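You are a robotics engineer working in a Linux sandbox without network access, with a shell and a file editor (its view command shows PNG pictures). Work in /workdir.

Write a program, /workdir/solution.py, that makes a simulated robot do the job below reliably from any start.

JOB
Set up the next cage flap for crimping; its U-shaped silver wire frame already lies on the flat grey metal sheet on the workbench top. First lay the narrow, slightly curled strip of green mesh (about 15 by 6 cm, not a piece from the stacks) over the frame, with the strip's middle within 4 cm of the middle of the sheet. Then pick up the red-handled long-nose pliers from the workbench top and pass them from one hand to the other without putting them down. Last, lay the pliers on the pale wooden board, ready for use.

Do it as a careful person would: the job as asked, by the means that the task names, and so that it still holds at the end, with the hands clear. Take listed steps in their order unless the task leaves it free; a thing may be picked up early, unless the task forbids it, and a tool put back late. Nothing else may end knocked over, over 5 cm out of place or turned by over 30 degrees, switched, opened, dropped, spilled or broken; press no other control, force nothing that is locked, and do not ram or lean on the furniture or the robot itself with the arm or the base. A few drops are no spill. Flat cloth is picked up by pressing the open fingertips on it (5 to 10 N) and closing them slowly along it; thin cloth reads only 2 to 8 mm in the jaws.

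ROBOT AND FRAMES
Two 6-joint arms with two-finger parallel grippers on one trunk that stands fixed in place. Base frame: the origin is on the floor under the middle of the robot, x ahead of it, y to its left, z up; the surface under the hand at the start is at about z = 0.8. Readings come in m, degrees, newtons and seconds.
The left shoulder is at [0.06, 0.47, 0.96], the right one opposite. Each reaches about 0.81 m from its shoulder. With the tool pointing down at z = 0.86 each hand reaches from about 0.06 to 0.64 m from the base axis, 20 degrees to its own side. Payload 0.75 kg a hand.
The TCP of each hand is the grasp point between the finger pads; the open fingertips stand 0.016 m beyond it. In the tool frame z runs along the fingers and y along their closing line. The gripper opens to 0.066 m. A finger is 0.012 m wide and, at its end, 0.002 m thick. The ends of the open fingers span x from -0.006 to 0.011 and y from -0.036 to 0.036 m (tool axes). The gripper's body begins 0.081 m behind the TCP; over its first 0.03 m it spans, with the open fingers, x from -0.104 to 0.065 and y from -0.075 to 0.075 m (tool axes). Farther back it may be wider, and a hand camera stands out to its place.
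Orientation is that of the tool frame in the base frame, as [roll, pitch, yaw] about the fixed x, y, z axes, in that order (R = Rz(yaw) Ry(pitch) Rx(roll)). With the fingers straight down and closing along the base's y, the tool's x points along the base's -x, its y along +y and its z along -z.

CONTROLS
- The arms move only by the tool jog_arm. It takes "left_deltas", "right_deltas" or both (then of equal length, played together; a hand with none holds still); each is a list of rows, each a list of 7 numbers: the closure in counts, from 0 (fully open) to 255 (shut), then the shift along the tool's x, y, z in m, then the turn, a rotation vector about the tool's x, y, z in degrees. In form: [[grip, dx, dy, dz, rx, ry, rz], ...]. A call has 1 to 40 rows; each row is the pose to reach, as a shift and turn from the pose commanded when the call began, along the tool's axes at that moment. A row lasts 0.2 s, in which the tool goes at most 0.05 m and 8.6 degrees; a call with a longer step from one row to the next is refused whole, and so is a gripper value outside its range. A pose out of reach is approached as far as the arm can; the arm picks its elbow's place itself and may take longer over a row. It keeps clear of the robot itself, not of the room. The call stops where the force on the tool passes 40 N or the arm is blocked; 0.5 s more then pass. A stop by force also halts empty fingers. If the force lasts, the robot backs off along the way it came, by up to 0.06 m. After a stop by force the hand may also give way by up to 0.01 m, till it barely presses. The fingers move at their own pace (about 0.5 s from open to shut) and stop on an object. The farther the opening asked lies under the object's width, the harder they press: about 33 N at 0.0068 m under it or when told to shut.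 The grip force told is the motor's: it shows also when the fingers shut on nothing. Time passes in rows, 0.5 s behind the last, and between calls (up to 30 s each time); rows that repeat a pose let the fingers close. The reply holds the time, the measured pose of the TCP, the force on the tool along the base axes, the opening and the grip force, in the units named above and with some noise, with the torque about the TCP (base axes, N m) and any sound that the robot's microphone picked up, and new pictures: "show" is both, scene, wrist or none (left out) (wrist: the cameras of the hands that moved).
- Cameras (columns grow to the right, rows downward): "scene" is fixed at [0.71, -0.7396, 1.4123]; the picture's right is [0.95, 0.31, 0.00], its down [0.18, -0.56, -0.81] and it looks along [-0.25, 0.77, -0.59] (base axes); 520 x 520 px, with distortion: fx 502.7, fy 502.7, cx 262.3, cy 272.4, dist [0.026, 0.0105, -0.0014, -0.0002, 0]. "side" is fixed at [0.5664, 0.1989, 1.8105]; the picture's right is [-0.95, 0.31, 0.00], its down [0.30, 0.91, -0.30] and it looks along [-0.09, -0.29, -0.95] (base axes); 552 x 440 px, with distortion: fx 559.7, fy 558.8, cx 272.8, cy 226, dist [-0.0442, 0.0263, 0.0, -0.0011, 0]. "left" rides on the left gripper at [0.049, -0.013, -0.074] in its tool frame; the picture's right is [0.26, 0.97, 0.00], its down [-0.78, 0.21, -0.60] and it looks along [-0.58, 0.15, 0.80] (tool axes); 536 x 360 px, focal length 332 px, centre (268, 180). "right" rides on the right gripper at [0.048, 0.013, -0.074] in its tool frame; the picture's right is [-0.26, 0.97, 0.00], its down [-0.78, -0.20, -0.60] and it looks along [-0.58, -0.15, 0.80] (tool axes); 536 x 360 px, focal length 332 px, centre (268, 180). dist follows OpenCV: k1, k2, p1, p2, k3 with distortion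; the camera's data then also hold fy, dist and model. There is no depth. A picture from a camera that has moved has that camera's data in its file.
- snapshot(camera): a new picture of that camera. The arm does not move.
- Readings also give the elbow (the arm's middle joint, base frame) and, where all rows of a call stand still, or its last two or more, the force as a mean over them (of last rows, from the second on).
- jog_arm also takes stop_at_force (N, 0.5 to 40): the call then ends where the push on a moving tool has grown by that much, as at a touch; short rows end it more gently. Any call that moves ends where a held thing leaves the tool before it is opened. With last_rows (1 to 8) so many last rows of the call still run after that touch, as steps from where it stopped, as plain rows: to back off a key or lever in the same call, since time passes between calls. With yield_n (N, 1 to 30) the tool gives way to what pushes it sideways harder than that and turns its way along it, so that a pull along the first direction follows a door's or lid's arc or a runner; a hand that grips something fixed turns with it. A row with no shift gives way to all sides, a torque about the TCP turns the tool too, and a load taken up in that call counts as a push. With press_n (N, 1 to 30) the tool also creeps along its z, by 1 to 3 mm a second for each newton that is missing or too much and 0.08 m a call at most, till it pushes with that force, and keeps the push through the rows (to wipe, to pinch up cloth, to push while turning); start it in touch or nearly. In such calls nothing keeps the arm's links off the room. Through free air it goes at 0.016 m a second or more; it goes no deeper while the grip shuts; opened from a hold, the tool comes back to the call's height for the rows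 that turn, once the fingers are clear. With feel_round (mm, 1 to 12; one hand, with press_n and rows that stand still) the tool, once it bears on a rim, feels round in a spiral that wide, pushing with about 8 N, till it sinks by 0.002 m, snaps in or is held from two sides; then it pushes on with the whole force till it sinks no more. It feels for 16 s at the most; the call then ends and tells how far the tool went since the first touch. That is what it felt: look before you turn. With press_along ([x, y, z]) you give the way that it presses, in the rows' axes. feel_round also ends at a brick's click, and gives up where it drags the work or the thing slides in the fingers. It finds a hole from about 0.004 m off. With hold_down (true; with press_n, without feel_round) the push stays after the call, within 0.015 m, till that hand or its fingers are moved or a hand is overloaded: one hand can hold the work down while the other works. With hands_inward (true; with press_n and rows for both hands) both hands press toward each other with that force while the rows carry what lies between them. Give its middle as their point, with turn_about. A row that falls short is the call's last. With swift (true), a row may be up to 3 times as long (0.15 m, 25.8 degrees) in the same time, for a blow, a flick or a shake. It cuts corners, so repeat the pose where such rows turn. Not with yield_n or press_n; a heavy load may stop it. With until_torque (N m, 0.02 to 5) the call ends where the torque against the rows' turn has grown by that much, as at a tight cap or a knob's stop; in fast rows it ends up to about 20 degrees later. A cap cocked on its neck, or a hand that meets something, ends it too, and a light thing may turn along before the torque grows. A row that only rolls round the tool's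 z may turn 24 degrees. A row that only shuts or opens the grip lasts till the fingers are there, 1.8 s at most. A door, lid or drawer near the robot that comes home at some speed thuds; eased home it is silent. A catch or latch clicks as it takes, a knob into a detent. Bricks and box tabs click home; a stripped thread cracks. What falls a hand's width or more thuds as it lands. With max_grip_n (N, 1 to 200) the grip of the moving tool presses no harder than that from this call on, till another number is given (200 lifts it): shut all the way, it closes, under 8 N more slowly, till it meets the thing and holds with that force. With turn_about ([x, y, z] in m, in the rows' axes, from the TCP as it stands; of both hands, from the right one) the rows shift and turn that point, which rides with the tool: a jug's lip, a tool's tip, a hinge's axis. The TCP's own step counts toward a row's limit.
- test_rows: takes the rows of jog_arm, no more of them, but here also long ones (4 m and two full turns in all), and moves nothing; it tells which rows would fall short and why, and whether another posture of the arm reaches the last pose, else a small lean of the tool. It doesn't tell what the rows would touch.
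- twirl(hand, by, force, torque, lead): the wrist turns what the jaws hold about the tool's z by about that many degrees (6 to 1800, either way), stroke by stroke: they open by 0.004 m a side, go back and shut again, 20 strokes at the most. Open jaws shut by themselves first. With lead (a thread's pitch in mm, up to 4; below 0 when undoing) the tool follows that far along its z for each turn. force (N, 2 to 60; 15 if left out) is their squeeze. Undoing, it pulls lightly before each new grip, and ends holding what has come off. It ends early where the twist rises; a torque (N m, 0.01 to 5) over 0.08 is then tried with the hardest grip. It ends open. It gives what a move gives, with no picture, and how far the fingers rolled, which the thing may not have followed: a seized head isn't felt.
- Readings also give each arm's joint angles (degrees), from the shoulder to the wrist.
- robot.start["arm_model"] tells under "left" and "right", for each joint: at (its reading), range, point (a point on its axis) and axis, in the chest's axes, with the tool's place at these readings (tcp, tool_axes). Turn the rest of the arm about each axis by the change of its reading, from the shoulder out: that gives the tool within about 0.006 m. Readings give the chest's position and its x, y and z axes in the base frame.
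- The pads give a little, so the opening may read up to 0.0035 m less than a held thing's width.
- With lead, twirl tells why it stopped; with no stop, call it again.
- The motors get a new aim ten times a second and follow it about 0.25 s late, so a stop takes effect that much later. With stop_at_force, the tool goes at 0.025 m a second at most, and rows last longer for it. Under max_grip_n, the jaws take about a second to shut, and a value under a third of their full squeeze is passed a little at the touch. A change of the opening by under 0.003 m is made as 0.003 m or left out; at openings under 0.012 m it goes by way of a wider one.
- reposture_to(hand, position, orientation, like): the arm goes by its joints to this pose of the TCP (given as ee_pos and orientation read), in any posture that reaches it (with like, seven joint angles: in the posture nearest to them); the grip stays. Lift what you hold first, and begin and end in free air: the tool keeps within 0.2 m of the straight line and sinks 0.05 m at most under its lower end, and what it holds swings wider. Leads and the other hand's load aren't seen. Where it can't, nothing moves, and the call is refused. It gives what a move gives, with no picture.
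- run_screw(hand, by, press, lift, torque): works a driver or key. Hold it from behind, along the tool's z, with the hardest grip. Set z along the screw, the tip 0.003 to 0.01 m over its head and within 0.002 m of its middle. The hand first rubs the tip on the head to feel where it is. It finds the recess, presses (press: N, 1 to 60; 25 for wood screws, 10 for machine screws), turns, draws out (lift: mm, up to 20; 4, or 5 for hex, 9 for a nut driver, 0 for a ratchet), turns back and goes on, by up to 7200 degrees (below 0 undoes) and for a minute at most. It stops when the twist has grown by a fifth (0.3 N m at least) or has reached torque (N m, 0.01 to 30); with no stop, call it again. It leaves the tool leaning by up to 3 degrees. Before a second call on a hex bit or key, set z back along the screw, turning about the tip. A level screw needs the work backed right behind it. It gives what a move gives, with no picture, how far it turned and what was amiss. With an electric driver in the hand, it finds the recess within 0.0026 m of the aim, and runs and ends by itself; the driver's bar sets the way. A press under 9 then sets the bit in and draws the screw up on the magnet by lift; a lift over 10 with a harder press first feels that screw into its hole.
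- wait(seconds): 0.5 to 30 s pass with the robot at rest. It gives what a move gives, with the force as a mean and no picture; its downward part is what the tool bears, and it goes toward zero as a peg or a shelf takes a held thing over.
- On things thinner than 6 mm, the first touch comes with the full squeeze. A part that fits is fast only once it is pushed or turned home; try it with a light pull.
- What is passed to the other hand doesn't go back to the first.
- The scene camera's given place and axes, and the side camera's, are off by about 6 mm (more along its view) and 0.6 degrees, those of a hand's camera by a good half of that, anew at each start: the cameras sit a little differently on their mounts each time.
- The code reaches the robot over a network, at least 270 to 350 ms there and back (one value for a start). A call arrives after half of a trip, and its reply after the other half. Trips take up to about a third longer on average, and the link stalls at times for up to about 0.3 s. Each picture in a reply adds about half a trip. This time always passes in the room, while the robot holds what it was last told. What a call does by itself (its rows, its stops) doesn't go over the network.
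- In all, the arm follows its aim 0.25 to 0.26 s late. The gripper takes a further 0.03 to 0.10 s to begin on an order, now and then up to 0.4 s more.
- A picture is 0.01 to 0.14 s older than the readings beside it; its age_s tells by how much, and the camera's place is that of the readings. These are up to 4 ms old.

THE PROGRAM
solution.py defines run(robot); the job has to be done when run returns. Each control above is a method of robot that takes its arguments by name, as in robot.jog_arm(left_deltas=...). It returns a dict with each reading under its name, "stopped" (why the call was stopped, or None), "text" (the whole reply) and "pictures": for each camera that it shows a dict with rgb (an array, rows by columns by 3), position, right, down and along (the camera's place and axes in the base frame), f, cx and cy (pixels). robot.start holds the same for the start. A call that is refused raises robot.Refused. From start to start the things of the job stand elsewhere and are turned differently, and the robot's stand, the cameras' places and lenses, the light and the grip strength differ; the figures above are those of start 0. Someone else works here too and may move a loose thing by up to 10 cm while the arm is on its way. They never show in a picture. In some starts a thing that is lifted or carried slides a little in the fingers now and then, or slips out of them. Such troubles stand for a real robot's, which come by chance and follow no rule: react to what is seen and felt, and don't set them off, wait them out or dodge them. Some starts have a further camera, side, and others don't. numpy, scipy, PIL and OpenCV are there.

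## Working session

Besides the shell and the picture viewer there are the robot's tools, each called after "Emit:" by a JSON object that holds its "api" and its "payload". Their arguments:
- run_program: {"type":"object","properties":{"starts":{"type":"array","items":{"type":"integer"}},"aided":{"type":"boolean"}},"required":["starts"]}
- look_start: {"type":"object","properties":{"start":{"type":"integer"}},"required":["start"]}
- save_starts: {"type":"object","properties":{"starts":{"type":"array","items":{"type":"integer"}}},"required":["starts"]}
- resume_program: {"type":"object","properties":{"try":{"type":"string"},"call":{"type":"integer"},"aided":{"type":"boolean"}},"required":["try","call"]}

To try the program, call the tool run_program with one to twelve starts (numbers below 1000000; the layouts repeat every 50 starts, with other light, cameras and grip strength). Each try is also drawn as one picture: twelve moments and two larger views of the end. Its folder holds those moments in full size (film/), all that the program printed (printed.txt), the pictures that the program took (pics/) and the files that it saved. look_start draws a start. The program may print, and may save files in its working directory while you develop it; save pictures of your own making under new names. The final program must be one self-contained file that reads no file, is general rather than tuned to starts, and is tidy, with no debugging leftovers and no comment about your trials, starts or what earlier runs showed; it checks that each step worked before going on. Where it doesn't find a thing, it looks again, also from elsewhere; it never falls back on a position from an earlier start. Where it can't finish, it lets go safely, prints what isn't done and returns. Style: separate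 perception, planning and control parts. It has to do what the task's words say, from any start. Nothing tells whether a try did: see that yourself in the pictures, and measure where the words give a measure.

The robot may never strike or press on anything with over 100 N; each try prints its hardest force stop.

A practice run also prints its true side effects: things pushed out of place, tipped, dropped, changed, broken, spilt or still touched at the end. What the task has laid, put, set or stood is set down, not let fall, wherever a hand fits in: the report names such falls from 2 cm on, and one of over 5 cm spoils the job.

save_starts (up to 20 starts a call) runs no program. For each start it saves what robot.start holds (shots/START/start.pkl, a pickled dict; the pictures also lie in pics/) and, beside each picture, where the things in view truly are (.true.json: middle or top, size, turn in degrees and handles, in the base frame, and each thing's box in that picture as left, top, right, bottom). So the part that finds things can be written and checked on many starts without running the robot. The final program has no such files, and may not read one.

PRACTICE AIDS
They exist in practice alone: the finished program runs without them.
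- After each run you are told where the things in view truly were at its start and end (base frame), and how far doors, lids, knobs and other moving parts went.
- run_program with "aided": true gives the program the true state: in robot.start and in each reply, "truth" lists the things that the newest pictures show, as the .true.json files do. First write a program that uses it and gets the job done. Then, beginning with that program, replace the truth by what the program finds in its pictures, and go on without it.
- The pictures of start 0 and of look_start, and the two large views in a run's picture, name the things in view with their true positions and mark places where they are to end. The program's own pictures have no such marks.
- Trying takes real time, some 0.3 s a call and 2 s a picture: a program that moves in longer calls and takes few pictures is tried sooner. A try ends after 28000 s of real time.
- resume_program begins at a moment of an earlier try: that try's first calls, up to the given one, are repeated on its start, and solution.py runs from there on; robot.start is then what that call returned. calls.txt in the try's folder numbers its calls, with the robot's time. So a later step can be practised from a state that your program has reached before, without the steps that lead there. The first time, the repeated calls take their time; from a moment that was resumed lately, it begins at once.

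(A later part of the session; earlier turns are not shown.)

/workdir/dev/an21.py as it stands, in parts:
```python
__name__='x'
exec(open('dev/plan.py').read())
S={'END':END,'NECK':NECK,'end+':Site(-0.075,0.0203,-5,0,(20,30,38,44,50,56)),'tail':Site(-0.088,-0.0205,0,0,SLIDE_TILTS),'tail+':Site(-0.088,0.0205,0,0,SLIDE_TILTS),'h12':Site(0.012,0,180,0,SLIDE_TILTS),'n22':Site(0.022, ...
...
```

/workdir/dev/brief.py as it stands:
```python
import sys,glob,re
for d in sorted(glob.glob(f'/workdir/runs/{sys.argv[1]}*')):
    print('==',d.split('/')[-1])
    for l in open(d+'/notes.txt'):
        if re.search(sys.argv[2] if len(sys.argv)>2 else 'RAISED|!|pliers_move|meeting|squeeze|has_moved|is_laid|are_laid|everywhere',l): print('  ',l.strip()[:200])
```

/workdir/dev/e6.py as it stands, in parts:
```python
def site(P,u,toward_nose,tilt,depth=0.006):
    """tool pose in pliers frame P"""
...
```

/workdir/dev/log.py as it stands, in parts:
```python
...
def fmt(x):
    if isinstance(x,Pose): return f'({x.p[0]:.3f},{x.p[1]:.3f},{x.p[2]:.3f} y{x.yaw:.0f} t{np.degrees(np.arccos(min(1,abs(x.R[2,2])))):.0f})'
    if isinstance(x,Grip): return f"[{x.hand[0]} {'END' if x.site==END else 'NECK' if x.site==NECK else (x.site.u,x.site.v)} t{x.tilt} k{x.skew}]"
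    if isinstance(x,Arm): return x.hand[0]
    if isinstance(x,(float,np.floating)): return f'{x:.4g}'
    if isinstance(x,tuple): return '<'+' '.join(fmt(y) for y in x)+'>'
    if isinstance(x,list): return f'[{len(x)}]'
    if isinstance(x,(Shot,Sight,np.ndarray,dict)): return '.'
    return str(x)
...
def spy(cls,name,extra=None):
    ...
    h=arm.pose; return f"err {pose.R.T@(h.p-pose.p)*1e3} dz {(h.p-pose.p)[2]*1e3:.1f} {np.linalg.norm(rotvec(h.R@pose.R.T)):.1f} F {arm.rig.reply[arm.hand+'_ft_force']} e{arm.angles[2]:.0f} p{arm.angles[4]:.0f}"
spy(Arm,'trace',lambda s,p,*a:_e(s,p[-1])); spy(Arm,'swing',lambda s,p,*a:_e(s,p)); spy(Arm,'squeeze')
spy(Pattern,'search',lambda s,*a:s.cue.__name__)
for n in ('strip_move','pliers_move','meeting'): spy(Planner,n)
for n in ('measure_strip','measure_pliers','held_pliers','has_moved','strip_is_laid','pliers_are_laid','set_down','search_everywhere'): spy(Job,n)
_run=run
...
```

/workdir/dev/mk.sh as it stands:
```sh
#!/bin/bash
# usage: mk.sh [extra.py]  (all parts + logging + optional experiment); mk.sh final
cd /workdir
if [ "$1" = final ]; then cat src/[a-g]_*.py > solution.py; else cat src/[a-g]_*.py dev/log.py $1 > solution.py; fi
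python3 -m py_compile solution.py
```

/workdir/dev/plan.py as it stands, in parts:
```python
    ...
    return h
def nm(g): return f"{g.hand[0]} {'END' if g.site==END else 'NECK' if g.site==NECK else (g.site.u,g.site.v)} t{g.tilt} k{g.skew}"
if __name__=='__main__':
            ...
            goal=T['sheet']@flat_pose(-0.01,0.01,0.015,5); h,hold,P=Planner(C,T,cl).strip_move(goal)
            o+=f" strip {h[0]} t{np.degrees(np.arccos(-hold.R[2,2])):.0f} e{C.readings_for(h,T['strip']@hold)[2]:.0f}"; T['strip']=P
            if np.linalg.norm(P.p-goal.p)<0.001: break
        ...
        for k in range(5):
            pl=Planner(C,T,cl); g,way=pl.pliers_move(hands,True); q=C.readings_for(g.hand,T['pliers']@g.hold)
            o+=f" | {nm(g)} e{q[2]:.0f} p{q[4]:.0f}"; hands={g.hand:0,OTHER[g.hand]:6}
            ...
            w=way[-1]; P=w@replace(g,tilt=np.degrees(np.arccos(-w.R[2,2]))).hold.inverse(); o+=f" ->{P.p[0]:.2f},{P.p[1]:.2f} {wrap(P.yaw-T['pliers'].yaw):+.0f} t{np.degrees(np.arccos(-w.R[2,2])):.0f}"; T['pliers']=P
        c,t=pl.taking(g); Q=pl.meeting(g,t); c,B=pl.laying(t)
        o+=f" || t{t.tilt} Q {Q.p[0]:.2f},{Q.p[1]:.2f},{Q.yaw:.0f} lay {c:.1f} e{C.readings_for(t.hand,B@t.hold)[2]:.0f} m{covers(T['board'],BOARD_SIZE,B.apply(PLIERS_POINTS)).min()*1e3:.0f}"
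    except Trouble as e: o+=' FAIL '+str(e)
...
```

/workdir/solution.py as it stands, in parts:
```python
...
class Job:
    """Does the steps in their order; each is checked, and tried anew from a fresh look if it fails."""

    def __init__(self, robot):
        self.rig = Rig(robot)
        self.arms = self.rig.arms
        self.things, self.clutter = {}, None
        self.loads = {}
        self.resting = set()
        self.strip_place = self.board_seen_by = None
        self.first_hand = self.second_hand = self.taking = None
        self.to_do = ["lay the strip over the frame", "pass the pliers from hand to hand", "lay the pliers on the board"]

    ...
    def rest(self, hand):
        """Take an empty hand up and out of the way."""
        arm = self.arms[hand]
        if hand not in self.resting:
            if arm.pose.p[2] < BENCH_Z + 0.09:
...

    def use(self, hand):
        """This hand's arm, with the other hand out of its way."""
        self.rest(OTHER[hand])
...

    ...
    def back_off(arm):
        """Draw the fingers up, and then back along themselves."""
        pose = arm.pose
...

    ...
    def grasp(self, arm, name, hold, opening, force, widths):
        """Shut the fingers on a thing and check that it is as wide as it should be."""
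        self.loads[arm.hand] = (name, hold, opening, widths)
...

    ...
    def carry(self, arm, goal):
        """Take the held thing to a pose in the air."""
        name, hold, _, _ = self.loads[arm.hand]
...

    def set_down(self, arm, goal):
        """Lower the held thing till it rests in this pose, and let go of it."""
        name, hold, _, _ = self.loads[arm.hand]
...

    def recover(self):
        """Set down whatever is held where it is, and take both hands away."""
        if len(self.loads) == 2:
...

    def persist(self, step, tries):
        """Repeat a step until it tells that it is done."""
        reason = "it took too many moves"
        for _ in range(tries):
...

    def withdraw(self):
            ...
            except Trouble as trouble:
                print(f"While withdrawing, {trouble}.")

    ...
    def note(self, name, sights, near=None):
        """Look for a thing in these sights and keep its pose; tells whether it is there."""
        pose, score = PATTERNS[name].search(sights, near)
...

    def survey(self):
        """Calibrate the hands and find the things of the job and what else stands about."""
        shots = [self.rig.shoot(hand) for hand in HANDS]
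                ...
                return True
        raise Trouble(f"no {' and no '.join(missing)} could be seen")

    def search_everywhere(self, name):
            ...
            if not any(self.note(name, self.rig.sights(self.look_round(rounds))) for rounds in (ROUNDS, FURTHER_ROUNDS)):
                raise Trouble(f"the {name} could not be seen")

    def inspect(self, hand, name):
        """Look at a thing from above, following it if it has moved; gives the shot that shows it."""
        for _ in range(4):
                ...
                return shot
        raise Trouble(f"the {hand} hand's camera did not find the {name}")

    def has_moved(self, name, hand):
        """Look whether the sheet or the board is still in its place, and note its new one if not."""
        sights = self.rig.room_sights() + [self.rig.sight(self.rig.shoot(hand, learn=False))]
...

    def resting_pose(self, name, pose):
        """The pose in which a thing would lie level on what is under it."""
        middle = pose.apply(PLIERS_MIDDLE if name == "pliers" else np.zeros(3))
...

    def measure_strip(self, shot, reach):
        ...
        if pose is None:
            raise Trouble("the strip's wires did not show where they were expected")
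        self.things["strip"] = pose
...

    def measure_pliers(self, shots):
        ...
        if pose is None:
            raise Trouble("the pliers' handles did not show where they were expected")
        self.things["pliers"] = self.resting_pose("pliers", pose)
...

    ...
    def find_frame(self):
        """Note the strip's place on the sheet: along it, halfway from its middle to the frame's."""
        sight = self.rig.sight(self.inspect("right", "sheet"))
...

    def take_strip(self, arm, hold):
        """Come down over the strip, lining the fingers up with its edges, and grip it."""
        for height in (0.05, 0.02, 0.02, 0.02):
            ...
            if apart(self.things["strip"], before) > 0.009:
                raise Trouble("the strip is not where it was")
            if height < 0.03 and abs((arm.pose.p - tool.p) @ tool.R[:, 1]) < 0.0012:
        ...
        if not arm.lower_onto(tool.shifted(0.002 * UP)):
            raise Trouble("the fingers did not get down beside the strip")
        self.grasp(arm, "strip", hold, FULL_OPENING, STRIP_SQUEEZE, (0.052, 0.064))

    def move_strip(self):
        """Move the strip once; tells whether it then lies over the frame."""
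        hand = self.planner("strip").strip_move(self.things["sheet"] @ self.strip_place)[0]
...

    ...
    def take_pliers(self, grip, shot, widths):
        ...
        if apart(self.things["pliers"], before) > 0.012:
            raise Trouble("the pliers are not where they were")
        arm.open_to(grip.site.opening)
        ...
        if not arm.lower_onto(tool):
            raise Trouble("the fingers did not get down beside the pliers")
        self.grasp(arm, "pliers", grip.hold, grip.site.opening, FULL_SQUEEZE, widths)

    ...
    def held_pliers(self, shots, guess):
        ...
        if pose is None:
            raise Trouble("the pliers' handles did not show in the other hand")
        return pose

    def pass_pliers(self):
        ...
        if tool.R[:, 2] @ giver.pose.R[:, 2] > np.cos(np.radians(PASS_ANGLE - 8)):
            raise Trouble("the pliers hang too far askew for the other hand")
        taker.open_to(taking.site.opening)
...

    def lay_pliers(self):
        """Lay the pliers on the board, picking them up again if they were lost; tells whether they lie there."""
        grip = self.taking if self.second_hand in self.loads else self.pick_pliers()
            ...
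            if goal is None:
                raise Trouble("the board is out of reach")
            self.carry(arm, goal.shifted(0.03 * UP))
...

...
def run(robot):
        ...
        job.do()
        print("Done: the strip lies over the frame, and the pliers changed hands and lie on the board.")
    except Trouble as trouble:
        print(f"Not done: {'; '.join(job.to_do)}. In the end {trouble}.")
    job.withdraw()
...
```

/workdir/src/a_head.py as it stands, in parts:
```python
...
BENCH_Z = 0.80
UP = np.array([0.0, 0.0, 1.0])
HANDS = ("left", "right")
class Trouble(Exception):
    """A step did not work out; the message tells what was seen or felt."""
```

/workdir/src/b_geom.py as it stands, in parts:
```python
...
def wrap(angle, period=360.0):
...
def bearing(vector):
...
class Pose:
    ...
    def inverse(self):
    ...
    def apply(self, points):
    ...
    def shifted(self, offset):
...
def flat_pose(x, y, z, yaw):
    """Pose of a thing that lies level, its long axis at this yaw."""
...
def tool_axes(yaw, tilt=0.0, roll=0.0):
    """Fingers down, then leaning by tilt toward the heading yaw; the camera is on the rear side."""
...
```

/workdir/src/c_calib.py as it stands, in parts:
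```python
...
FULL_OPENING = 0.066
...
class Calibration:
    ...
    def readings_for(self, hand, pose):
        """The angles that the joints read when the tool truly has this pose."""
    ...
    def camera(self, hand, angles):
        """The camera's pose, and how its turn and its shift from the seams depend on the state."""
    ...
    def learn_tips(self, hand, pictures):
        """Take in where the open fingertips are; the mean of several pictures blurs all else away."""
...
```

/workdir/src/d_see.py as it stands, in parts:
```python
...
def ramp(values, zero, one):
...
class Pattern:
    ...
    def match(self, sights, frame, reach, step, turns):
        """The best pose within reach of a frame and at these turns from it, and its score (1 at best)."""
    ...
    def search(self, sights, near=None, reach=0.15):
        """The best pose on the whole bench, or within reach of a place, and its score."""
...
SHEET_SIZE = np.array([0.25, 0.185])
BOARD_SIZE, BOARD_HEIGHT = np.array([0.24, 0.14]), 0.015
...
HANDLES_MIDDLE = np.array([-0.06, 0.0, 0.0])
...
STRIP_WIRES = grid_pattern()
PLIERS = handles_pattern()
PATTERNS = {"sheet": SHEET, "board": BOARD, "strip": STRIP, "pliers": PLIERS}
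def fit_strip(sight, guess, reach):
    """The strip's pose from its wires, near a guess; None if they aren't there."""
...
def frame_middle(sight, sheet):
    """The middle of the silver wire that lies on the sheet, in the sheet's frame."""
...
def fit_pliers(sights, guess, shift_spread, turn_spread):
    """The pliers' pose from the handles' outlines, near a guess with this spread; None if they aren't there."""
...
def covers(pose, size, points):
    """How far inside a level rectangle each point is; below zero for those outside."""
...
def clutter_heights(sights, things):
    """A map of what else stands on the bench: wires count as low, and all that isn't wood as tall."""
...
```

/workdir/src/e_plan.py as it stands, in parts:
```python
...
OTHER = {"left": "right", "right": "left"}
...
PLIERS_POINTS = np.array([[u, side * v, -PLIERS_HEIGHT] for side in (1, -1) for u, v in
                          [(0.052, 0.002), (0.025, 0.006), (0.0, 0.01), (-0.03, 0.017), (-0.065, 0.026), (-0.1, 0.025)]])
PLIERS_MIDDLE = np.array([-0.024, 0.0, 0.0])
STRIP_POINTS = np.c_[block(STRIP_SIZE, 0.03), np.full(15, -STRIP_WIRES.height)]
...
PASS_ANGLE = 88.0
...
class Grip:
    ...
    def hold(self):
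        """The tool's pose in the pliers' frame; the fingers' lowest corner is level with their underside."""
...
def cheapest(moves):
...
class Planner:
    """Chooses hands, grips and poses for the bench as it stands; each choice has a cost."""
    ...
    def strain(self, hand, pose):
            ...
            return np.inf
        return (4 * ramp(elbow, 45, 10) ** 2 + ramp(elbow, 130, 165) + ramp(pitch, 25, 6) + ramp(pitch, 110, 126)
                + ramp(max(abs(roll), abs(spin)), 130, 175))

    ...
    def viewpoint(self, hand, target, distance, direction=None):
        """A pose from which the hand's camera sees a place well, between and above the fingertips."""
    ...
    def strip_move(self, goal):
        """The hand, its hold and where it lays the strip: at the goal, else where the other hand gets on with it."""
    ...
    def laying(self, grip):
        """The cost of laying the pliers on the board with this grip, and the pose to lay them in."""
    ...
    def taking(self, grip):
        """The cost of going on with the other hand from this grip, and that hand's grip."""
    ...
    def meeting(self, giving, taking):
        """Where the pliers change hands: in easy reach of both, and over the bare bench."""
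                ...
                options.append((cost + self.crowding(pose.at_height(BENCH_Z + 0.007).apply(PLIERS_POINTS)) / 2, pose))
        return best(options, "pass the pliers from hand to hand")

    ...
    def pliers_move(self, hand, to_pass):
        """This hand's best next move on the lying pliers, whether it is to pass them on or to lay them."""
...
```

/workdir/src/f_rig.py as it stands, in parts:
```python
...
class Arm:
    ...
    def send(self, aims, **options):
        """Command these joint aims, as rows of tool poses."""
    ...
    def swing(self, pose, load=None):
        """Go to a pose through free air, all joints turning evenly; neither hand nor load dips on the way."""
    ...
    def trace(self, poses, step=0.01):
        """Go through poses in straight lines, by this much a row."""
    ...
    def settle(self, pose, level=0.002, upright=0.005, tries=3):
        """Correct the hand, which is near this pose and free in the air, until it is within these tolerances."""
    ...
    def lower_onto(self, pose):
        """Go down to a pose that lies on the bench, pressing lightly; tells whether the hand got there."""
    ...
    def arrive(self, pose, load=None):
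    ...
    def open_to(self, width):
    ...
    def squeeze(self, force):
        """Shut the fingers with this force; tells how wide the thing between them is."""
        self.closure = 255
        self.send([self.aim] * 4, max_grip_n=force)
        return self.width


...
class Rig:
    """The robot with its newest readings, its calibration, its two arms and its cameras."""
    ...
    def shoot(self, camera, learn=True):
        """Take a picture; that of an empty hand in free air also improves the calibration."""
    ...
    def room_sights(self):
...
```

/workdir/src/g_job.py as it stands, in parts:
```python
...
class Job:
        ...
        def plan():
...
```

```bash
cd /workdir; python3 - <<'E'
p='/workdir/src/e_plan.py'; s=open(p).read()
s=s.replace('''        return (4 * ramp(elbow, 45, 10) ** 2 + ramp(elbow, 130, 165) + ramp(pitch, 25, 6) + ramp(pitch, 110, 126)
                + ramp(max(abs(roll), abs(spin)), 130, 175))''','''        return (4 * ramp(elbow, 45, 10) ** 2 + 8 * ramp(elbow, 22, 6) + ramp(elbow, 130, 165) + ramp(pitch, 25, 6)
                + ramp(pitch, 110, 126) + ramp(max(abs(roll), abs(spin)), 130, 175))''')
open(p,'w').write(s)
p='dev/plan.py'; s=open(p).read()
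a=s.index("            pl=Planner(C,T,cl); g,way"); b=s.index("        c,t=pl.taking(g)")
s=s[:a]+'''            pl=Planner(C,T,cl); m=cheapest(replace(m,cost=m.cost+d) for h,d in hands.items() for m in [pl.pliers_move(h,True)])
            if m.grip is None: raise Trouble('no reach')
            g,way=m.grip,m.way; q=C.readings_for(g.hand,T['pliers']@g.hold)
            o+=f" | {nm(g)} e{q[2]:.0f} p{q[4]:.0f} c{m.cost:.1f}"; hands={g.hand:0,OTHER[g.hand]:6}
            if way is None: break
            w=way[-1]; P=m.goal; o+=f" ->{np.linalg.norm(P.p-T['pliers'].p)*100:.0f}cm {wrap(P.yaw-T['pliers'].yaw):+.0f} t{np.degrees(np.arccos(-w.R[2,2])):.0f}"; T['pliers']=P
'''+s[b:]
s=s.replace('''o+=f" strip {h[0]} t{np.degrees(np.arccos(-hold.R[2,2])):.0f} e{C.readings_for(h,T['strip']@hold)[2]:.0f}"''','''o+=f" s{h[0]}"''').replace("(g.site.u,g.site.v)","str(round(g.site.u*1e3))+'+'*(g.site.v>0)").replace('''Q {Q.p[0]:.2f},{Q.p[1]:.2f},{Q.yaw:.0f} ''','')
open(p,'w').write(s)
E
(python3 dev/plan.py 'range(0,20)' > /tmp/p1.txt 2>&1 &  python3 dev/plan.py 'range(20,40)' > /tmp/p2.txt 2>&1; wait); cat /tmp/p1.txt /tmp/p2.txt
```

```text
 0 sr | l END t38 k0.0 e0 p128 cinf || t51 lay 1.0 e41 m44 1s
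 1 sr | r END t44 k0.0 e25 p58 c2.6 || t44 lay 1.2 e125 m26 1s
 2 sr | r END t56 k0.0 e31 p42 c2.4 || t44 lay 1.0 e122 m44 13s
 3 sr | l END t38 k0.0 e63 p27 c4.5 || t51 lay 1.4 e38 m31 2s
 4 sr | r NECK t51 k0.0 e31 p33 c2.3 || t44 lay 1.1 e130 m44 1s
 5 sr | r END t44 k0.0 e58 p44 c1.1 || t44 lay 1.0 e121 m44 1s
 6 sr | l NECK t38 k0.0 e44 p32 c1.7 || t50 lay 1.2 e39 m26 1s
 7 sr | l 11 t38 k30 e37 p39 c6.5 ->7cm +51 t38 | l NECK t44 k0.0 e43 p32 c1.5 || t44 lay 1.4 e41 m25 3s
 8 sr | l 11 t54 k-20 e30 p26 c7.3 ->12cm -18 t45 | l NECK t44 k0.0 e46 p40 c2.2 || t44 lay 2.1 e39 m10 2s
 9 sr | l 11 t57 k0 e27 p17 c6.7 ->12cm +14 t35 | l NECK t44 k0.0 e44 p34 c1.0 || t44 lay 0.9 e44 m44 3s
10 sr | r END t44 k0.0 e40 p39 c1.3 || t44 lay 1.1 e118 m26 1s
11 sr | l 35 t54 k20 e30 p19 c13.0 ->8cm +20 t35 | l 11 t38 k0 e39 p34 c3.5 ->6cm +1 t38 | l NECK t44 k0.0 e43 p32 c1.3 || t44 lay 1.2 e38 m26 3s
12 sr | r NECK t51 k0.0 e29 p23 c2.5 || t44 lay 1.1 e115 m44 1s
13 sr | r 11 t54 k0 e32 p18 c5.5 ->11cm -29 t54 | r NECK t44 k0.0 e46 p29 c1.0 || t44 lay 0.9 e92 m44 3s
14 sr | r 11 t54 k-10 e37 p28 c5.1 ->9cm -27 t35 | r NECK t44 k0.0 e48 p26 c1.3 || t44 lay 1.2 e123 m44 8s
15 sr | r 11 t50 k10 e41 p37 c3.8 ->6cm +18 t50 | r NECK t44 k0.0 e45 p25 c1.0 || t44 lay 0.9 e103 m44 3s
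16 sr | r NECK t44 k0.0 e38 p32 c1.2 || t44 lay 0.9 e99 m44 1s
17 sr | r 47 t57 k0 e28 p18 c14.4 ->8cm +0 t35 | r 11 t44 k0 e37 p29 c3.6 ->8cm -12 t44 | r NECK t44 k0.0 e45 p25 c1.0 || t44 lay 0.9 e99 m44 3s
18 sr | r -86 t44 k-10 e36 p42 c3.6 ->2cm -21 t44 | r END t44 k0.0 e53 p31 c1.2 || t44 lay 1.1 e127 m44 3s
19 sr | r 20 t57 k0 e29 p18 c7.1 ->12cm -14 t57 | r NECK t44 k0.0 e45 p25 c1.0 || t44 lay 0.9 e103 m44 3s
20 sr | r END t44 k0.0 e53 p31 c1.0 || t44 lay 0.9 e109 m44 3s
21 sr | r END t44 k0.0 e78 p15 c1.6 || t44 lay 0.9 e109 m44 1s
22 sr | r 35 t57 k0 e28 p18 c12.7 ->8cm +0 t35 | r 11 t44 k0 e44 p25 c3.9 ->5cm -26 t35 | r NECK t44 k0.0 e42 p26 c1.4 || t44 lay 1.3 e131 m26 3s
23 sr | r 11 t44 k10 e38 p32 c3.8 ->5cm +7 t44 | r NECK t44 k0.0 e42 p26 c1.2 || t44 lay 1.1 e128 m44 2s
24 sr | l -86 t44 k20 e33 p41 c8.4 ->3cm +38 t44 | l END t44 k0.0 e43 p25 c1.9 || t51 lay 1.4 e39 m26 8s
25 sr | r NECK t44 k0.0 e38 p49 c1.2 || t44 lay 0.9 e92 m44 1s
26 sr | r END t44 k0.0 e55 p38 c1.6 || t44 lay 1.5 e133 m33 1s
27 sr | r NECK t51 k0.0 e26 p45 c2.6 || t44 lay 0.9 e99 m44 1s
28 sr | r 11 t44 k10 e38 p36 c3.6 ->5cm +14 t44 | r NECK t44 k0.0 e42 p26 c1.1 || t44 lay 0.9 e103 m44 1s
29 sr | r 20 t57 k20 e27 p17 c8.2 ->12cm -5 t57 | r NECK t44 k0.0 e42 p29 c1.1 || t44 lay 0.9 e87 m44 2s
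30 sr | r NECK t51 k0.0 e41 p21 c1.8 || t44 lay 1.1 e129 m44 1s
31 sr | l END t38 k0.0 e37 p57 c4.2 || t51 lay 1.5 e37 m31 3s
32 sr | l NECK t44 k0.0 e32 p41 c3.4 || t44 lay 0.9 e53 m44 5s
33 sr | r END t44 k0.0 e51 p64 c1.2 || t44 lay 1.1 e122 m26 1s
34 sr | r 11 t57 k30 e30 p56 c7.0 ->8cm +46 t57 | r NECK t44 k0.0 e48 p31 c1.1 || t44 lay 1.0 e118 m44 3s
35 sr | l 11 t44 k0 e43 p37 c3.3 ->6cm -7 t44 | l NECK t44 k0.0 e46 p40 c1.1 || t44 lay 1.0 e48 m44 2s
36 sr | r 41 t57 k-20 e27 p26 c13.9 ->8cm -20 t57 | r 11 t44 k-10 e43 p26 c4.8 ->11cm -34 t35 | r NECK t44 k0.0 e45 p25 c1.0 || t44 lay 0.9 e99 m44 6s
37 sr | r 11 t50 k-20 e41 p44 c4.5 ->6cm -29 t50 | r NECK t44 k0.0 e42 p45 c1.1 || t44 lay 0.9 e115 m44 3s
38 sr | r -86+ t50 k-30 e37 p52 c7.8 ->4cm -58 t35 | r END t44 k0.0 e61 p27 c1.0 || t44 lay 0.9 e109 m44 2s
39 sr | l -86 t38 k0 e31 p38 c7.4 ->28cm +98 t25 | l NECK t44 k0.0 e71 p57 c1.9 || t50 lay 1.5 e40 m29 6s
```

```bash
cd /workdir; cat > src/g_job.py <<'E'


# ======================================================================================
# Control: the job, step by step
# ======================================================================================

# Poses for looking over the bench, as x, y, z, yaw and tilt; the further ones are for a second look.
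ROUNDS = {"left": [(0.30, 0.30, 1.05, -90, -5), (0.40, 0.10, 1.0, 60, 0), (0.52, 0.15, 0.98, -40, 25),
                   (0.22, 0.18, 1.08, 0, -10)],
          "right": [(0.24, -0.03, 1.0, 0, -10), (0.37, -0.15, 1.0, 90, -10), (0.38, -0.10, 1.0, -70, 0),
                    (0.54, -0.14, 0.98, 35, 25)]}
FURTHER_ROUNDS = {"left": [(0.42, 0.30, 1.04, 0, 10), (0.45, 0.12, 1.02, -20, 5), (0.28, 0.10, 1.0, -110, -10)],
                  "right": [(0.40, -0.25, 1.06, 0, 10), (0.45, -0.10, 1.02, 20, 5), (0.28, -0.10, 1.0, 110, -10)]}
RESTS = {"left": (0.22, 0.38, 1.08, 0, -10), "right": (0.24, -0.33, 1.08, 0, -10)}
VIEW_DISTANCES = {"sheet": 0.33, "board": 0.3, "strip": 0.22, "pliers": 0.2}
STRIP_SQUEEZE, STRIP_WIDTHS = 6, (0.052, 0.064)


def tool_pose(x, y, z, yaw, tilt):
    return Pose(np.array([x, y, z]), tool_axes(yaw, tilt))


def apart(one, other):
    return np.linalg.norm(one.p[:2] - other.p[:2])


@dataclass(frozen=True)
class Load:
    """What a hand grips: the tool's pose in the thing's frame, and how the fingers stand on it."""
    name: str
    hold: Pose
    opening: float
    squeeze: float
    widths: tuple

    @staticmethod
    def of_pliers(grip):
        return Load("pliers", grip.hold, grip.site.opening, grip.site.squeeze, grip.site.widths)


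class Job:
    """Does the steps in their order; each is checked, and tried anew from a fresh look if it fails."""

    def __init__(self, robot):
        self.rig = Rig(robot)
        self.arms = self.rig.arms
        self.things, self.clutter = {}, None
        self.loads = {}
        self.resting = set()
        self.strip_place = self.board_seen_by = None
        self.first_hand = self.second_hand = self.taking = None
        self.to_do = ["lay the strip over the frame", "pass the pliers from hand to hand", "lay the pliers on the board"]

    def planner(self, moving=None):
        return Planner(self.rig.calibration, self.things, self.clutter, moving)

    # ---- Hands -------------------------------------------------------------------------

    def rest(self, hand):
        """Take an empty hand up and out of the way."""
        arm = self.arms[hand]
        if hand not in self.resting:
            if arm.pose.p[2] < BENCH_Z + 0.09:
                self.back_off(arm)
            arm.swing(tool_pose(*RESTS[hand]))
            self.resting.add(hand)
        if arm.closure:
            arm.open_to(FULL_OPENING)

    def use(self, hand):
        """This hand's arm, with the other hand out of its way."""
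        self.rest(OTHER[hand])
        self.resting.discard(hand)
        return self.arms[hand]

    @staticmethod
    def back_off(arm):
        """Draw the fingers up, and then back along themselves."""
        pose = arm.pose
        arm.trace([pose.shifted(0.012 * UP - 0.01 * pose.R[:, 2]), pose.shifted(0.04 * UP - 0.04 * pose.R[:, 2])], 0.008)

    def let_go(self, arm):
        arm.open_to(self.loads[arm.hand].opening)
        del self.loads[arm.hand]
        self.back_off(arm)
        arm.open_to(FULL_OPENING)

    def grasp(self, arm, load):
        """Shut the fingers on a thing and check that it is as wide as it should be."""
        self.loads[arm.hand] = load
        arm.squeeze(load.squeeze)
        self.check_hold(arm)

    def check_hold(self, arm):
        load = self.loads[arm.hand]
        if not load.widths[0] < arm.width < load.widths[1]:
            raise Trouble(f"the {arm.hand} hand reads {arm.width * 1000:.0f} mm on the {load.name}")

    def carry(self, arm, goal):
        """Take the held thing to a pose in the air."""
        load = self.loads[arm.hand]
        arm.arrive(goal @ load.hold, load.hold.inverse().apply(STRIP_POINTS if load.name == "strip" else PLIERS_POINTS))
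        self.check_hold(arm)

    def set_down(self, arm, goal):
        """Lower the held thing till it rests in this pose, and let go of it."""
        load = self.loads[arm.hand]
        above = (goal @ load.hold).shifted(0.012 * UP)
        arm.trace([above], 0.008)
        arm.settle(above, 0.003, 0.004, 2)
        arm.lower_onto(goal @ load.hold)
        self.things[load.name] = goal
        self.let_go(arm)

    def recover(self):
        """Set down whatever is held where it is, and take both hands away."""
        if len(self.loads) == 2:
            self.let_go(self.arms[OTHER[self.second_hand or OTHER[self.first_hand]]])
        for hand, load in list(self.loads.items()):
            arm = self.arms[hand]
            below = self.things[load.name] = self.resting_pose(load.name, arm.pose @ load.hold.inverse())
            if arm.width > 0.002 and arm.pose.p[2] > (below @ load.hold).p[2] + 0.012:
                self.set_down(arm, below)
            else:
                self.let_go(arm)
        for hand in sorted(HANDS, key=lambda hand: hand == self.first_hand):
            self.rest(hand)

    def withdraw(self):
        for _ in range(4):
            try:
                return self.recover()
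            except Trouble as trouble:
                print(f"While withdrawing, {trouble}.")

    def persist(self, step, tries):
        """Repeat a step until it tells that it is done."""
        reasons = ["it took too many moves"]
        for _ in range(tries):
            try:
                if step():
                    return
            except Trouble as trouble:
                reasons.append(str(trouble))
                print(f"Trying again: {trouble}.")
                self.withdraw()
                if reasons[-4:].count(reasons[-1]) == 4:
                    break
        raise Trouble(reasons[-1])

    # ---- Looking -----------------------------------------------------------------------

    def look_round(self, rounds):
        shots = []
        for hand in HANDS:
            arm = self.use(hand)
            for place in rounds[hand]:
                arm.swing(tool_pose(*place))
                shots.append(self.rig.shoot(hand))
            self.rest(hand)
            shots.append(self.rig.shoot(hand))
        return shots + [self.rig.shoot(camera) for camera in self.rig.room_cameras]

    def note(self, name, sights, near=None):
        """Look for a thing in these sights and keep its pose; tells whether it is there."""
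        pose, score = PATTERNS[name].search(sights, near)
        if score > PATTERNS[name].enough:
            self.things[name] = pose
        return score > PATTERNS[name].enough

    def survey(self):
        """Calibrate the hands and find the things of the job and what else stands about."""
        shots = [self.rig.shoot(hand) for hand in HANDS]
        for rounds in (ROUNDS, FURTHER_ROUNDS):
            shots += self.look_round(rounds)
            for hand in HANDS:
                self.rig.calibration.learn_tips(hand, [shot.picture for shot in shots if shot.camera == hand])
            sights = self.rig.sights(shots)
            missing = [name for name in PATTERNS if not self.note(name, sights)]
            if not missing:
                self.clutter = clutter_heights(sights, self.things)
                return True
        raise Trouble(f"no {' and no '.join(missing)} could be seen")

    def search_everywhere(self, name):
        for hand in HANDS:
            self.rest(hand)
        if not self.note(name, self.rig.room_sights(), self.things[name].p):
            if not any(self.note(name, self.rig.sights(self.look_round(rounds))) for rounds in (ROUNDS, FURTHER_ROUNDS)):
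                raise Trouble(f"the {name} could not be seen")

    def inspect(self, hand, name):
        """Look at a thing from above, following it if it has moved; gives the shot that shows it."""
        for _ in range(4):
            last = self.things[name]
            middle = last.apply(HANDLES_MIDDLE if name == "pliers" else np.zeros(3))
            self.use(hand).swing(self.planner().viewpoint(hand, middle, VIEW_DISTANCES[name]))
            shot = self.rig.shoot(hand)
            if not self.note(name, [self.rig.sight(shot)], middle):
                self.search_everywhere(name)
            elif apart(self.things[name], last) < 0.035:
                return shot
        raise Trouble(f"the {hand} hand's camera did not find the {name}")

    def has_moved(self, name, hand):
        """Look whether the sheet or the board is still in its place, and note its new one if not."""
        sights = self.rig.room_sights() + [self.rig.sight(self.rig.shoot(hand, learn=False))]
        pose, score = PATTERNS[name].search(sights, self.things[name].p)
        if score < PATTERNS[name].match(sights, self.things[name], 0.015, 0.0015, (-3.0, 0.0, 3.0))[1] + 0.1:
            return False
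        self.things[name] = pose
        return True

    def resting_pose(self, name, pose):
        """The pose in which a thing would lie level on what is under it."""
        middle = pose.apply(PLIERS_MIDDLE if name == "pliers" else np.zeros(3))
        support = max(height * (covers(self.things[base], size, middle) > 0) for base, size, height in
                      (("sheet", SHEET_SIZE, 0.004), ("board", BOARD_SIZE, BOARD_HEIGHT)))
        return flat_pose(*pose.p[:2], BENCH_Z + support + (PLIERS if name == "pliers" else STRIP_WIRES).height, pose.yaw)

    def measure_strip(self, shot, reach):
        pose = fit_strip(self.rig.sight(shot), self.resting_pose("strip", self.things["strip"]), reach)
        if pose is None:
            raise Trouble("the strip's wires did not show where they were expected")
        self.things["strip"] = pose
        return pose

    def measure_pliers(self, shots):
        guess = self.resting_pose("pliers", self.things["pliers"])
        pose = fit_pliers(self.rig.sights(shots), guess, (0.008, 0.008, 0.001), (1.0, 1.0, 6.0))
        if pose is None:
            raise Trouble("the pliers' handles did not show where they were expected")
        self.things["pliers"] = self.resting_pose("pliers", pose)
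        return self.things["pliers"]

    def held_pliers(self, shots, guess):
        sights = self.rig.sights(shots)
        guess = PLIERS.match(sights[:1], guess, 0.03, 0.0015, np.arange(-9.0, 9.1, 3.0))[0]
        pose = fit_pliers(sights, guess, 0.008, 5.0)
        if pose is None:
            raise Trouble("the pliers' handles did not show in the other hand")
        return pose

    # ---- The strip ---------------------------------------------------------------------

    def find_frame(self):
        """Note the strip's place on the sheet: along it, halfway from its middle to the frame's."""
        sight = self.rig.sight(self.inspect("right", "sheet"))
        x, y, _ = np.clip(frame_middle(sight, self.things["sheet"]) / 2, -0.012, 0.012)
        self.strip_place = flat_pose(x, y, STRIP_WIRES.height + 0.002, 0.0)
        return True

    def take_strip(self, arm, hold):
        """Come down over the strip, lining the fingers up with its edges, and grip it."""
        for height in (0.05, 0.02, 0.02, 0.02):
            before = self.things["strip"]
            arm.swing((before @ hold).shifted(height * UP))
            arm.settle((before @ hold).shifted(height * UP), 0.003 if height > 0.03 else 0.0012)
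            tool = self.measure_strip(self.rig.shoot(arm.hand), (0.005, 0.03)) @ hold
            if apart(self.things["strip"], before) > 0.009:
                raise Trouble("the strip is not where it was")
            if height < 0.03 and abs((arm.pose.p - tool.p) @ tool.R[:, 1]) < 0.0012:
                break
        if not arm.lower_onto(tool.shifted(0.002 * UP)):
            raise Trouble("the fingers did not get down beside the strip")
        self.grasp(arm, Load("strip", hold, FULL_OPENING, STRIP_SQUEEZE, STRIP_WIDTHS))

    def move_strip(self):
        """Move the strip once; tells whether it then lies over the frame."""
        hand = self.planner("strip").strip_move(self.things["sheet"] @ self.strip_place)[0]
        self.measure_strip(self.inspect(hand, "strip"), 0.016)
        chosen, hold, goal = self.planner("strip").strip_move(self.things["sheet"] @ self.strip_place)
        if chosen != hand:
            return False
        arm = self.arms[hand]
        self.take_strip(arm, hold)
        arm.trace([arm.pose.shifted(0.04 * UP)], 0.008)
        self.carry(arm, goal.shifted(0.03 * UP))
        on_sheet = self.things["sheet"].inverse() @ goal
        if self.has_moved("sheet", hand) and np.linalg.norm(on_sheet.p) < 0.04:
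            goal = self.things["sheet"] @ on_sheet
            self.carry(arm, goal.shifted(0.03 * UP))
        self.set_down(arm, goal)
        return self.strip_is_laid()

    def strip_is_laid(self):
        sight = self.rig.sight(self.inspect("right", "sheet"))
        return self.note("strip", [sight], self.things["sheet"].p) and apart(self.things["strip"], self.things["sheet"]) < 0.03

    # ---- The pliers --------------------------------------------------------------------

    def plan_pliers(self, hand):
        move = self.planner().pliers_move(hand, to_pass=not self.second_hand)
        return replace(move, cost=move.cost + 6 * (self.first_hand == OTHER[hand]))

    def choose_hand(self):
        """The best move on the pliers and a shot of them; each hand judges its reach by its own camera."""
        hands, moves, shots = [self.second_hand] if self.second_hand else HANDS, {}, {}
        while True:
            moves.update({hand: self.plan_pliers(hand) for hand in hands if hand not in shots})
            hand = min(hands, key=lambda hand: (moves[hand].cost, hand in shots))
            if hand in shots:
                return moves[hand], shots[hand]
            if self.board_seen_by != (self.second_hand or OTHER[hand]):
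                self.board_seen_by = self.second_hand or OTHER[hand]
                self.inspect(self.board_seen_by, "board")
            shots[hand] = self.inspect(hand, "pliers")
            self.measure_pliers([shots[hand]])
            moves[hand] = self.plan_pliers(hand)

    def last_look(self, grip, shot):
        """Look at the pliers from close by, the way that the fingers will come, and plan the move anew."""
        before = self.measure_pliers([shot])
        direction = before.yaw + grip.site.direction + grip.skew
        self.use(grip.hand).swing(self.planner().viewpoint(grip.hand, before.apply(HANDLES_MIDDLE), 0.16, direction))
        if apart(self.measure_pliers([shot, self.rig.shoot(grip.hand)]), before) > 0.012:
            raise Trouble("the pliers are not where they were")
        return self.plan_pliers(grip.hand)

    def take_pliers(self, grip):
        """Come down on the pliers as they lie, and grip them."""
        arm, tool = self.arms[grip.hand], self.things["pliers"] @ grip.hold
        arm.open_to(grip.site.opening)
        arm.swing(tool.shifted(0.035 * UP - 0.01 * tool.R[:, 2]))
        arm.trace([tool.shifted(0.02 * UP)], 0.005)
        arm.settle(tool.shifted(0.02 * UP), 0.002, 0.005)
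        if not arm.lower_onto(tool):
            raise Trouble("the fingers did not get down beside the pliers")
        self.first_hand = grip.hand
        self.grasp(arm, Load.of_pliers(grip))

    def pick_pliers(self):
        """Pick the pliers up and give the grip, or slide them nearer to that and give None."""
        move, shot = self.choose_hand()
        if np.isfinite(move.cost):
            move = self.last_look(move.grip, shot)
        if not np.isfinite(move.cost):
            raise Trouble("the pliers lie out of reach")
        arm = self.arms[move.grip.hand]
        self.take_pliers(move.grip)
        if move.way is None:
            arm.trace([arm.pose.shifted(0.05 * UP)], 0.008)
            self.check_hold(arm)
            return move.grip
        arm.trace([pose.shifted(0.003 * UP) for pose in move.way[1:]], 0.008)
        arm.lower_onto(move.way[-1].shifted(0.002 * UP))
        self.things["pliers"] = move.goal
        self.let_go(arm)
        return None

    def pass_pliers(self):
        """Bring the pliers from the bench through one hand into the other; tells whether they got there."""
        if self.second_hand:
            return True
        giving = self.pick_pliers()
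        if giving is None:
            return False
        planner = self.planner()
        taking = planner.taking(giving)[1]
        giver, taker = self.arms[giving.hand], self.arms[taking.hand]
        self.carry(giver, planner.meeting(giving, taking))
        self.resting.discard(taker.hand)
        pliers = giver.pose @ giving.hold.inverse()
        aslant = bearing((pliers @ taking.hold).R[:, 2]) * 0.4
        taker.swing(planner.viewpoint(taker.hand, pliers.apply(HANDLES_MIDDLE), 0.24, aslant))
        shots = [self.rig.shoot(taker.hand)]
        tool = self.held_pliers(shots, pliers) @ taking.hold
        taker.arrive(tool.shifted(-0.045 * tool.R[:, 2]))
        shots.append(self.rig.shoot(taker.hand))
        tool = self.held_pliers(shots, pliers) @ taking.hold
        if tool.R[:, 2] @ giver.pose.R[:, 2] > np.cos(np.radians(PASS_ANGLE - 8)):
            raise Trouble("the pliers hang too far askew for the other hand")
        taker.open_to(taking.site.opening)
        taker.trace([tool.shifted(-0.024 * tool.R[:, 2])], 0.005)
        taker.settle(tool.shifted(-0.024 * tool.R[:, 2]), 0.0015, 0.002)
        taker.trace([tool], 0.004)
        taker.settle(tool, 0.0025, 0.0025, 1)
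        self.grasp(taker, Load.of_pliers(taking))
        self.second_hand, self.taking = taker.hand, taking
        self.let_go(giver)
        self.check_hold(taker)
        return True

    def lay_pliers(self):
        """Lay the pliers on the board, picking them up again if they were lost; tells whether they lie there."""
        if self.second_hand not in self.loads and self.pliers_are_laid():
            return True
        grip = self.taking if self.second_hand in self.loads else self.pick_pliers()
        if grip is None:
            return False
        arm = self.use(grip.hand)
        for _ in range(3):
            goal = self.planner().laying(grip)[1]
            if goal is None:
                raise Trouble("the board is out of reach")
            self.carry(arm, goal.shifted(0.03 * UP))
            if not self.has_moved("board", grip.hand):
                break
        self.set_down(arm, goal)
        return self.pliers_are_laid()

    def pliers_are_laid(self):
        shot = self.inspect(self.second_hand, "board")
        if not self.note("pliers", [self.rig.sight(shot)], self.things["pliers"].p):
            return False
        return covers(self.things["board"], BOARD_SIZE, self.measure_pliers([shot]).apply(PLIERS_POINTS)).min() > -0.005

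    # ---- The whole job -----------------------------------------------------------------

    def do(self):
        self.persist(self.survey, 2)
        self.persist(self.find_frame, 3)
        steps = list(zip(self.to_do, (self.move_strip, self.pass_pliers, self.lay_pliers), (8, 14, 8)))
        for words, step, tries in steps:
            self.persist(step, tries)
            self.to_do.remove(words)
        self.to_do.append("make sure that the strip still lies over the frame")
        self.persist(lambda: self.strip_is_laid() or self.move_strip(), 4)


def run(robot):
    job = Job(robot)
    try:
        job.do()
        print("Done: the strip lies over the frame, and the pliers changed hands and lie on the board.")
    except Trouble as trouble:
        print(f"Not done: {'; '.join(job.to_do)}. In the end {trouble}.")
    finally:
        job.withdraw()
E
python3 - <<'E'
p='/workdir/src/f_rig.py'; s=open(p).read()
s=s.replace('''        """Shut the fingers with this force; tells how wide the thing between them is."""
        self.closure = 255
        self.send([self.aim] * 4, max_grip_n=force)
        return self.width
''','''        """Shut the fingers with this force; a gentle grip takes longer."""
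        self.closure = 255
        self.send([self.aim] * (4 if force > 30 else 7), max_grip_n=force)
''')
open(p,'w').write(s)
p='/workdir/dev/log.py'; s=open(p).read()
s=s.replace("spy(Arm,'squeeze')","spy(Arm,'squeeze',lambda s,*a:f'w{s.width*1e3:.1f}')")
s=s.replace("    if isinstance(x,Arm)","    if isinstance(x,Move): return f'Move {x.cost:.1f} {fmt(x.grip)} {fmt(x.goal)}'\n    if isinstance(x,Arm)")
s=s.replace("'pliers_move','meeting'","'meeting'").replace("('measure_strip',","('last_look','choose_hand','measure_strip',")
open(p,'w').write(s)
E
sed -i 's/pliers_move|meeting/last_look/' dev/brief.py; dev/mk.sh
```

```text
(no output)
```

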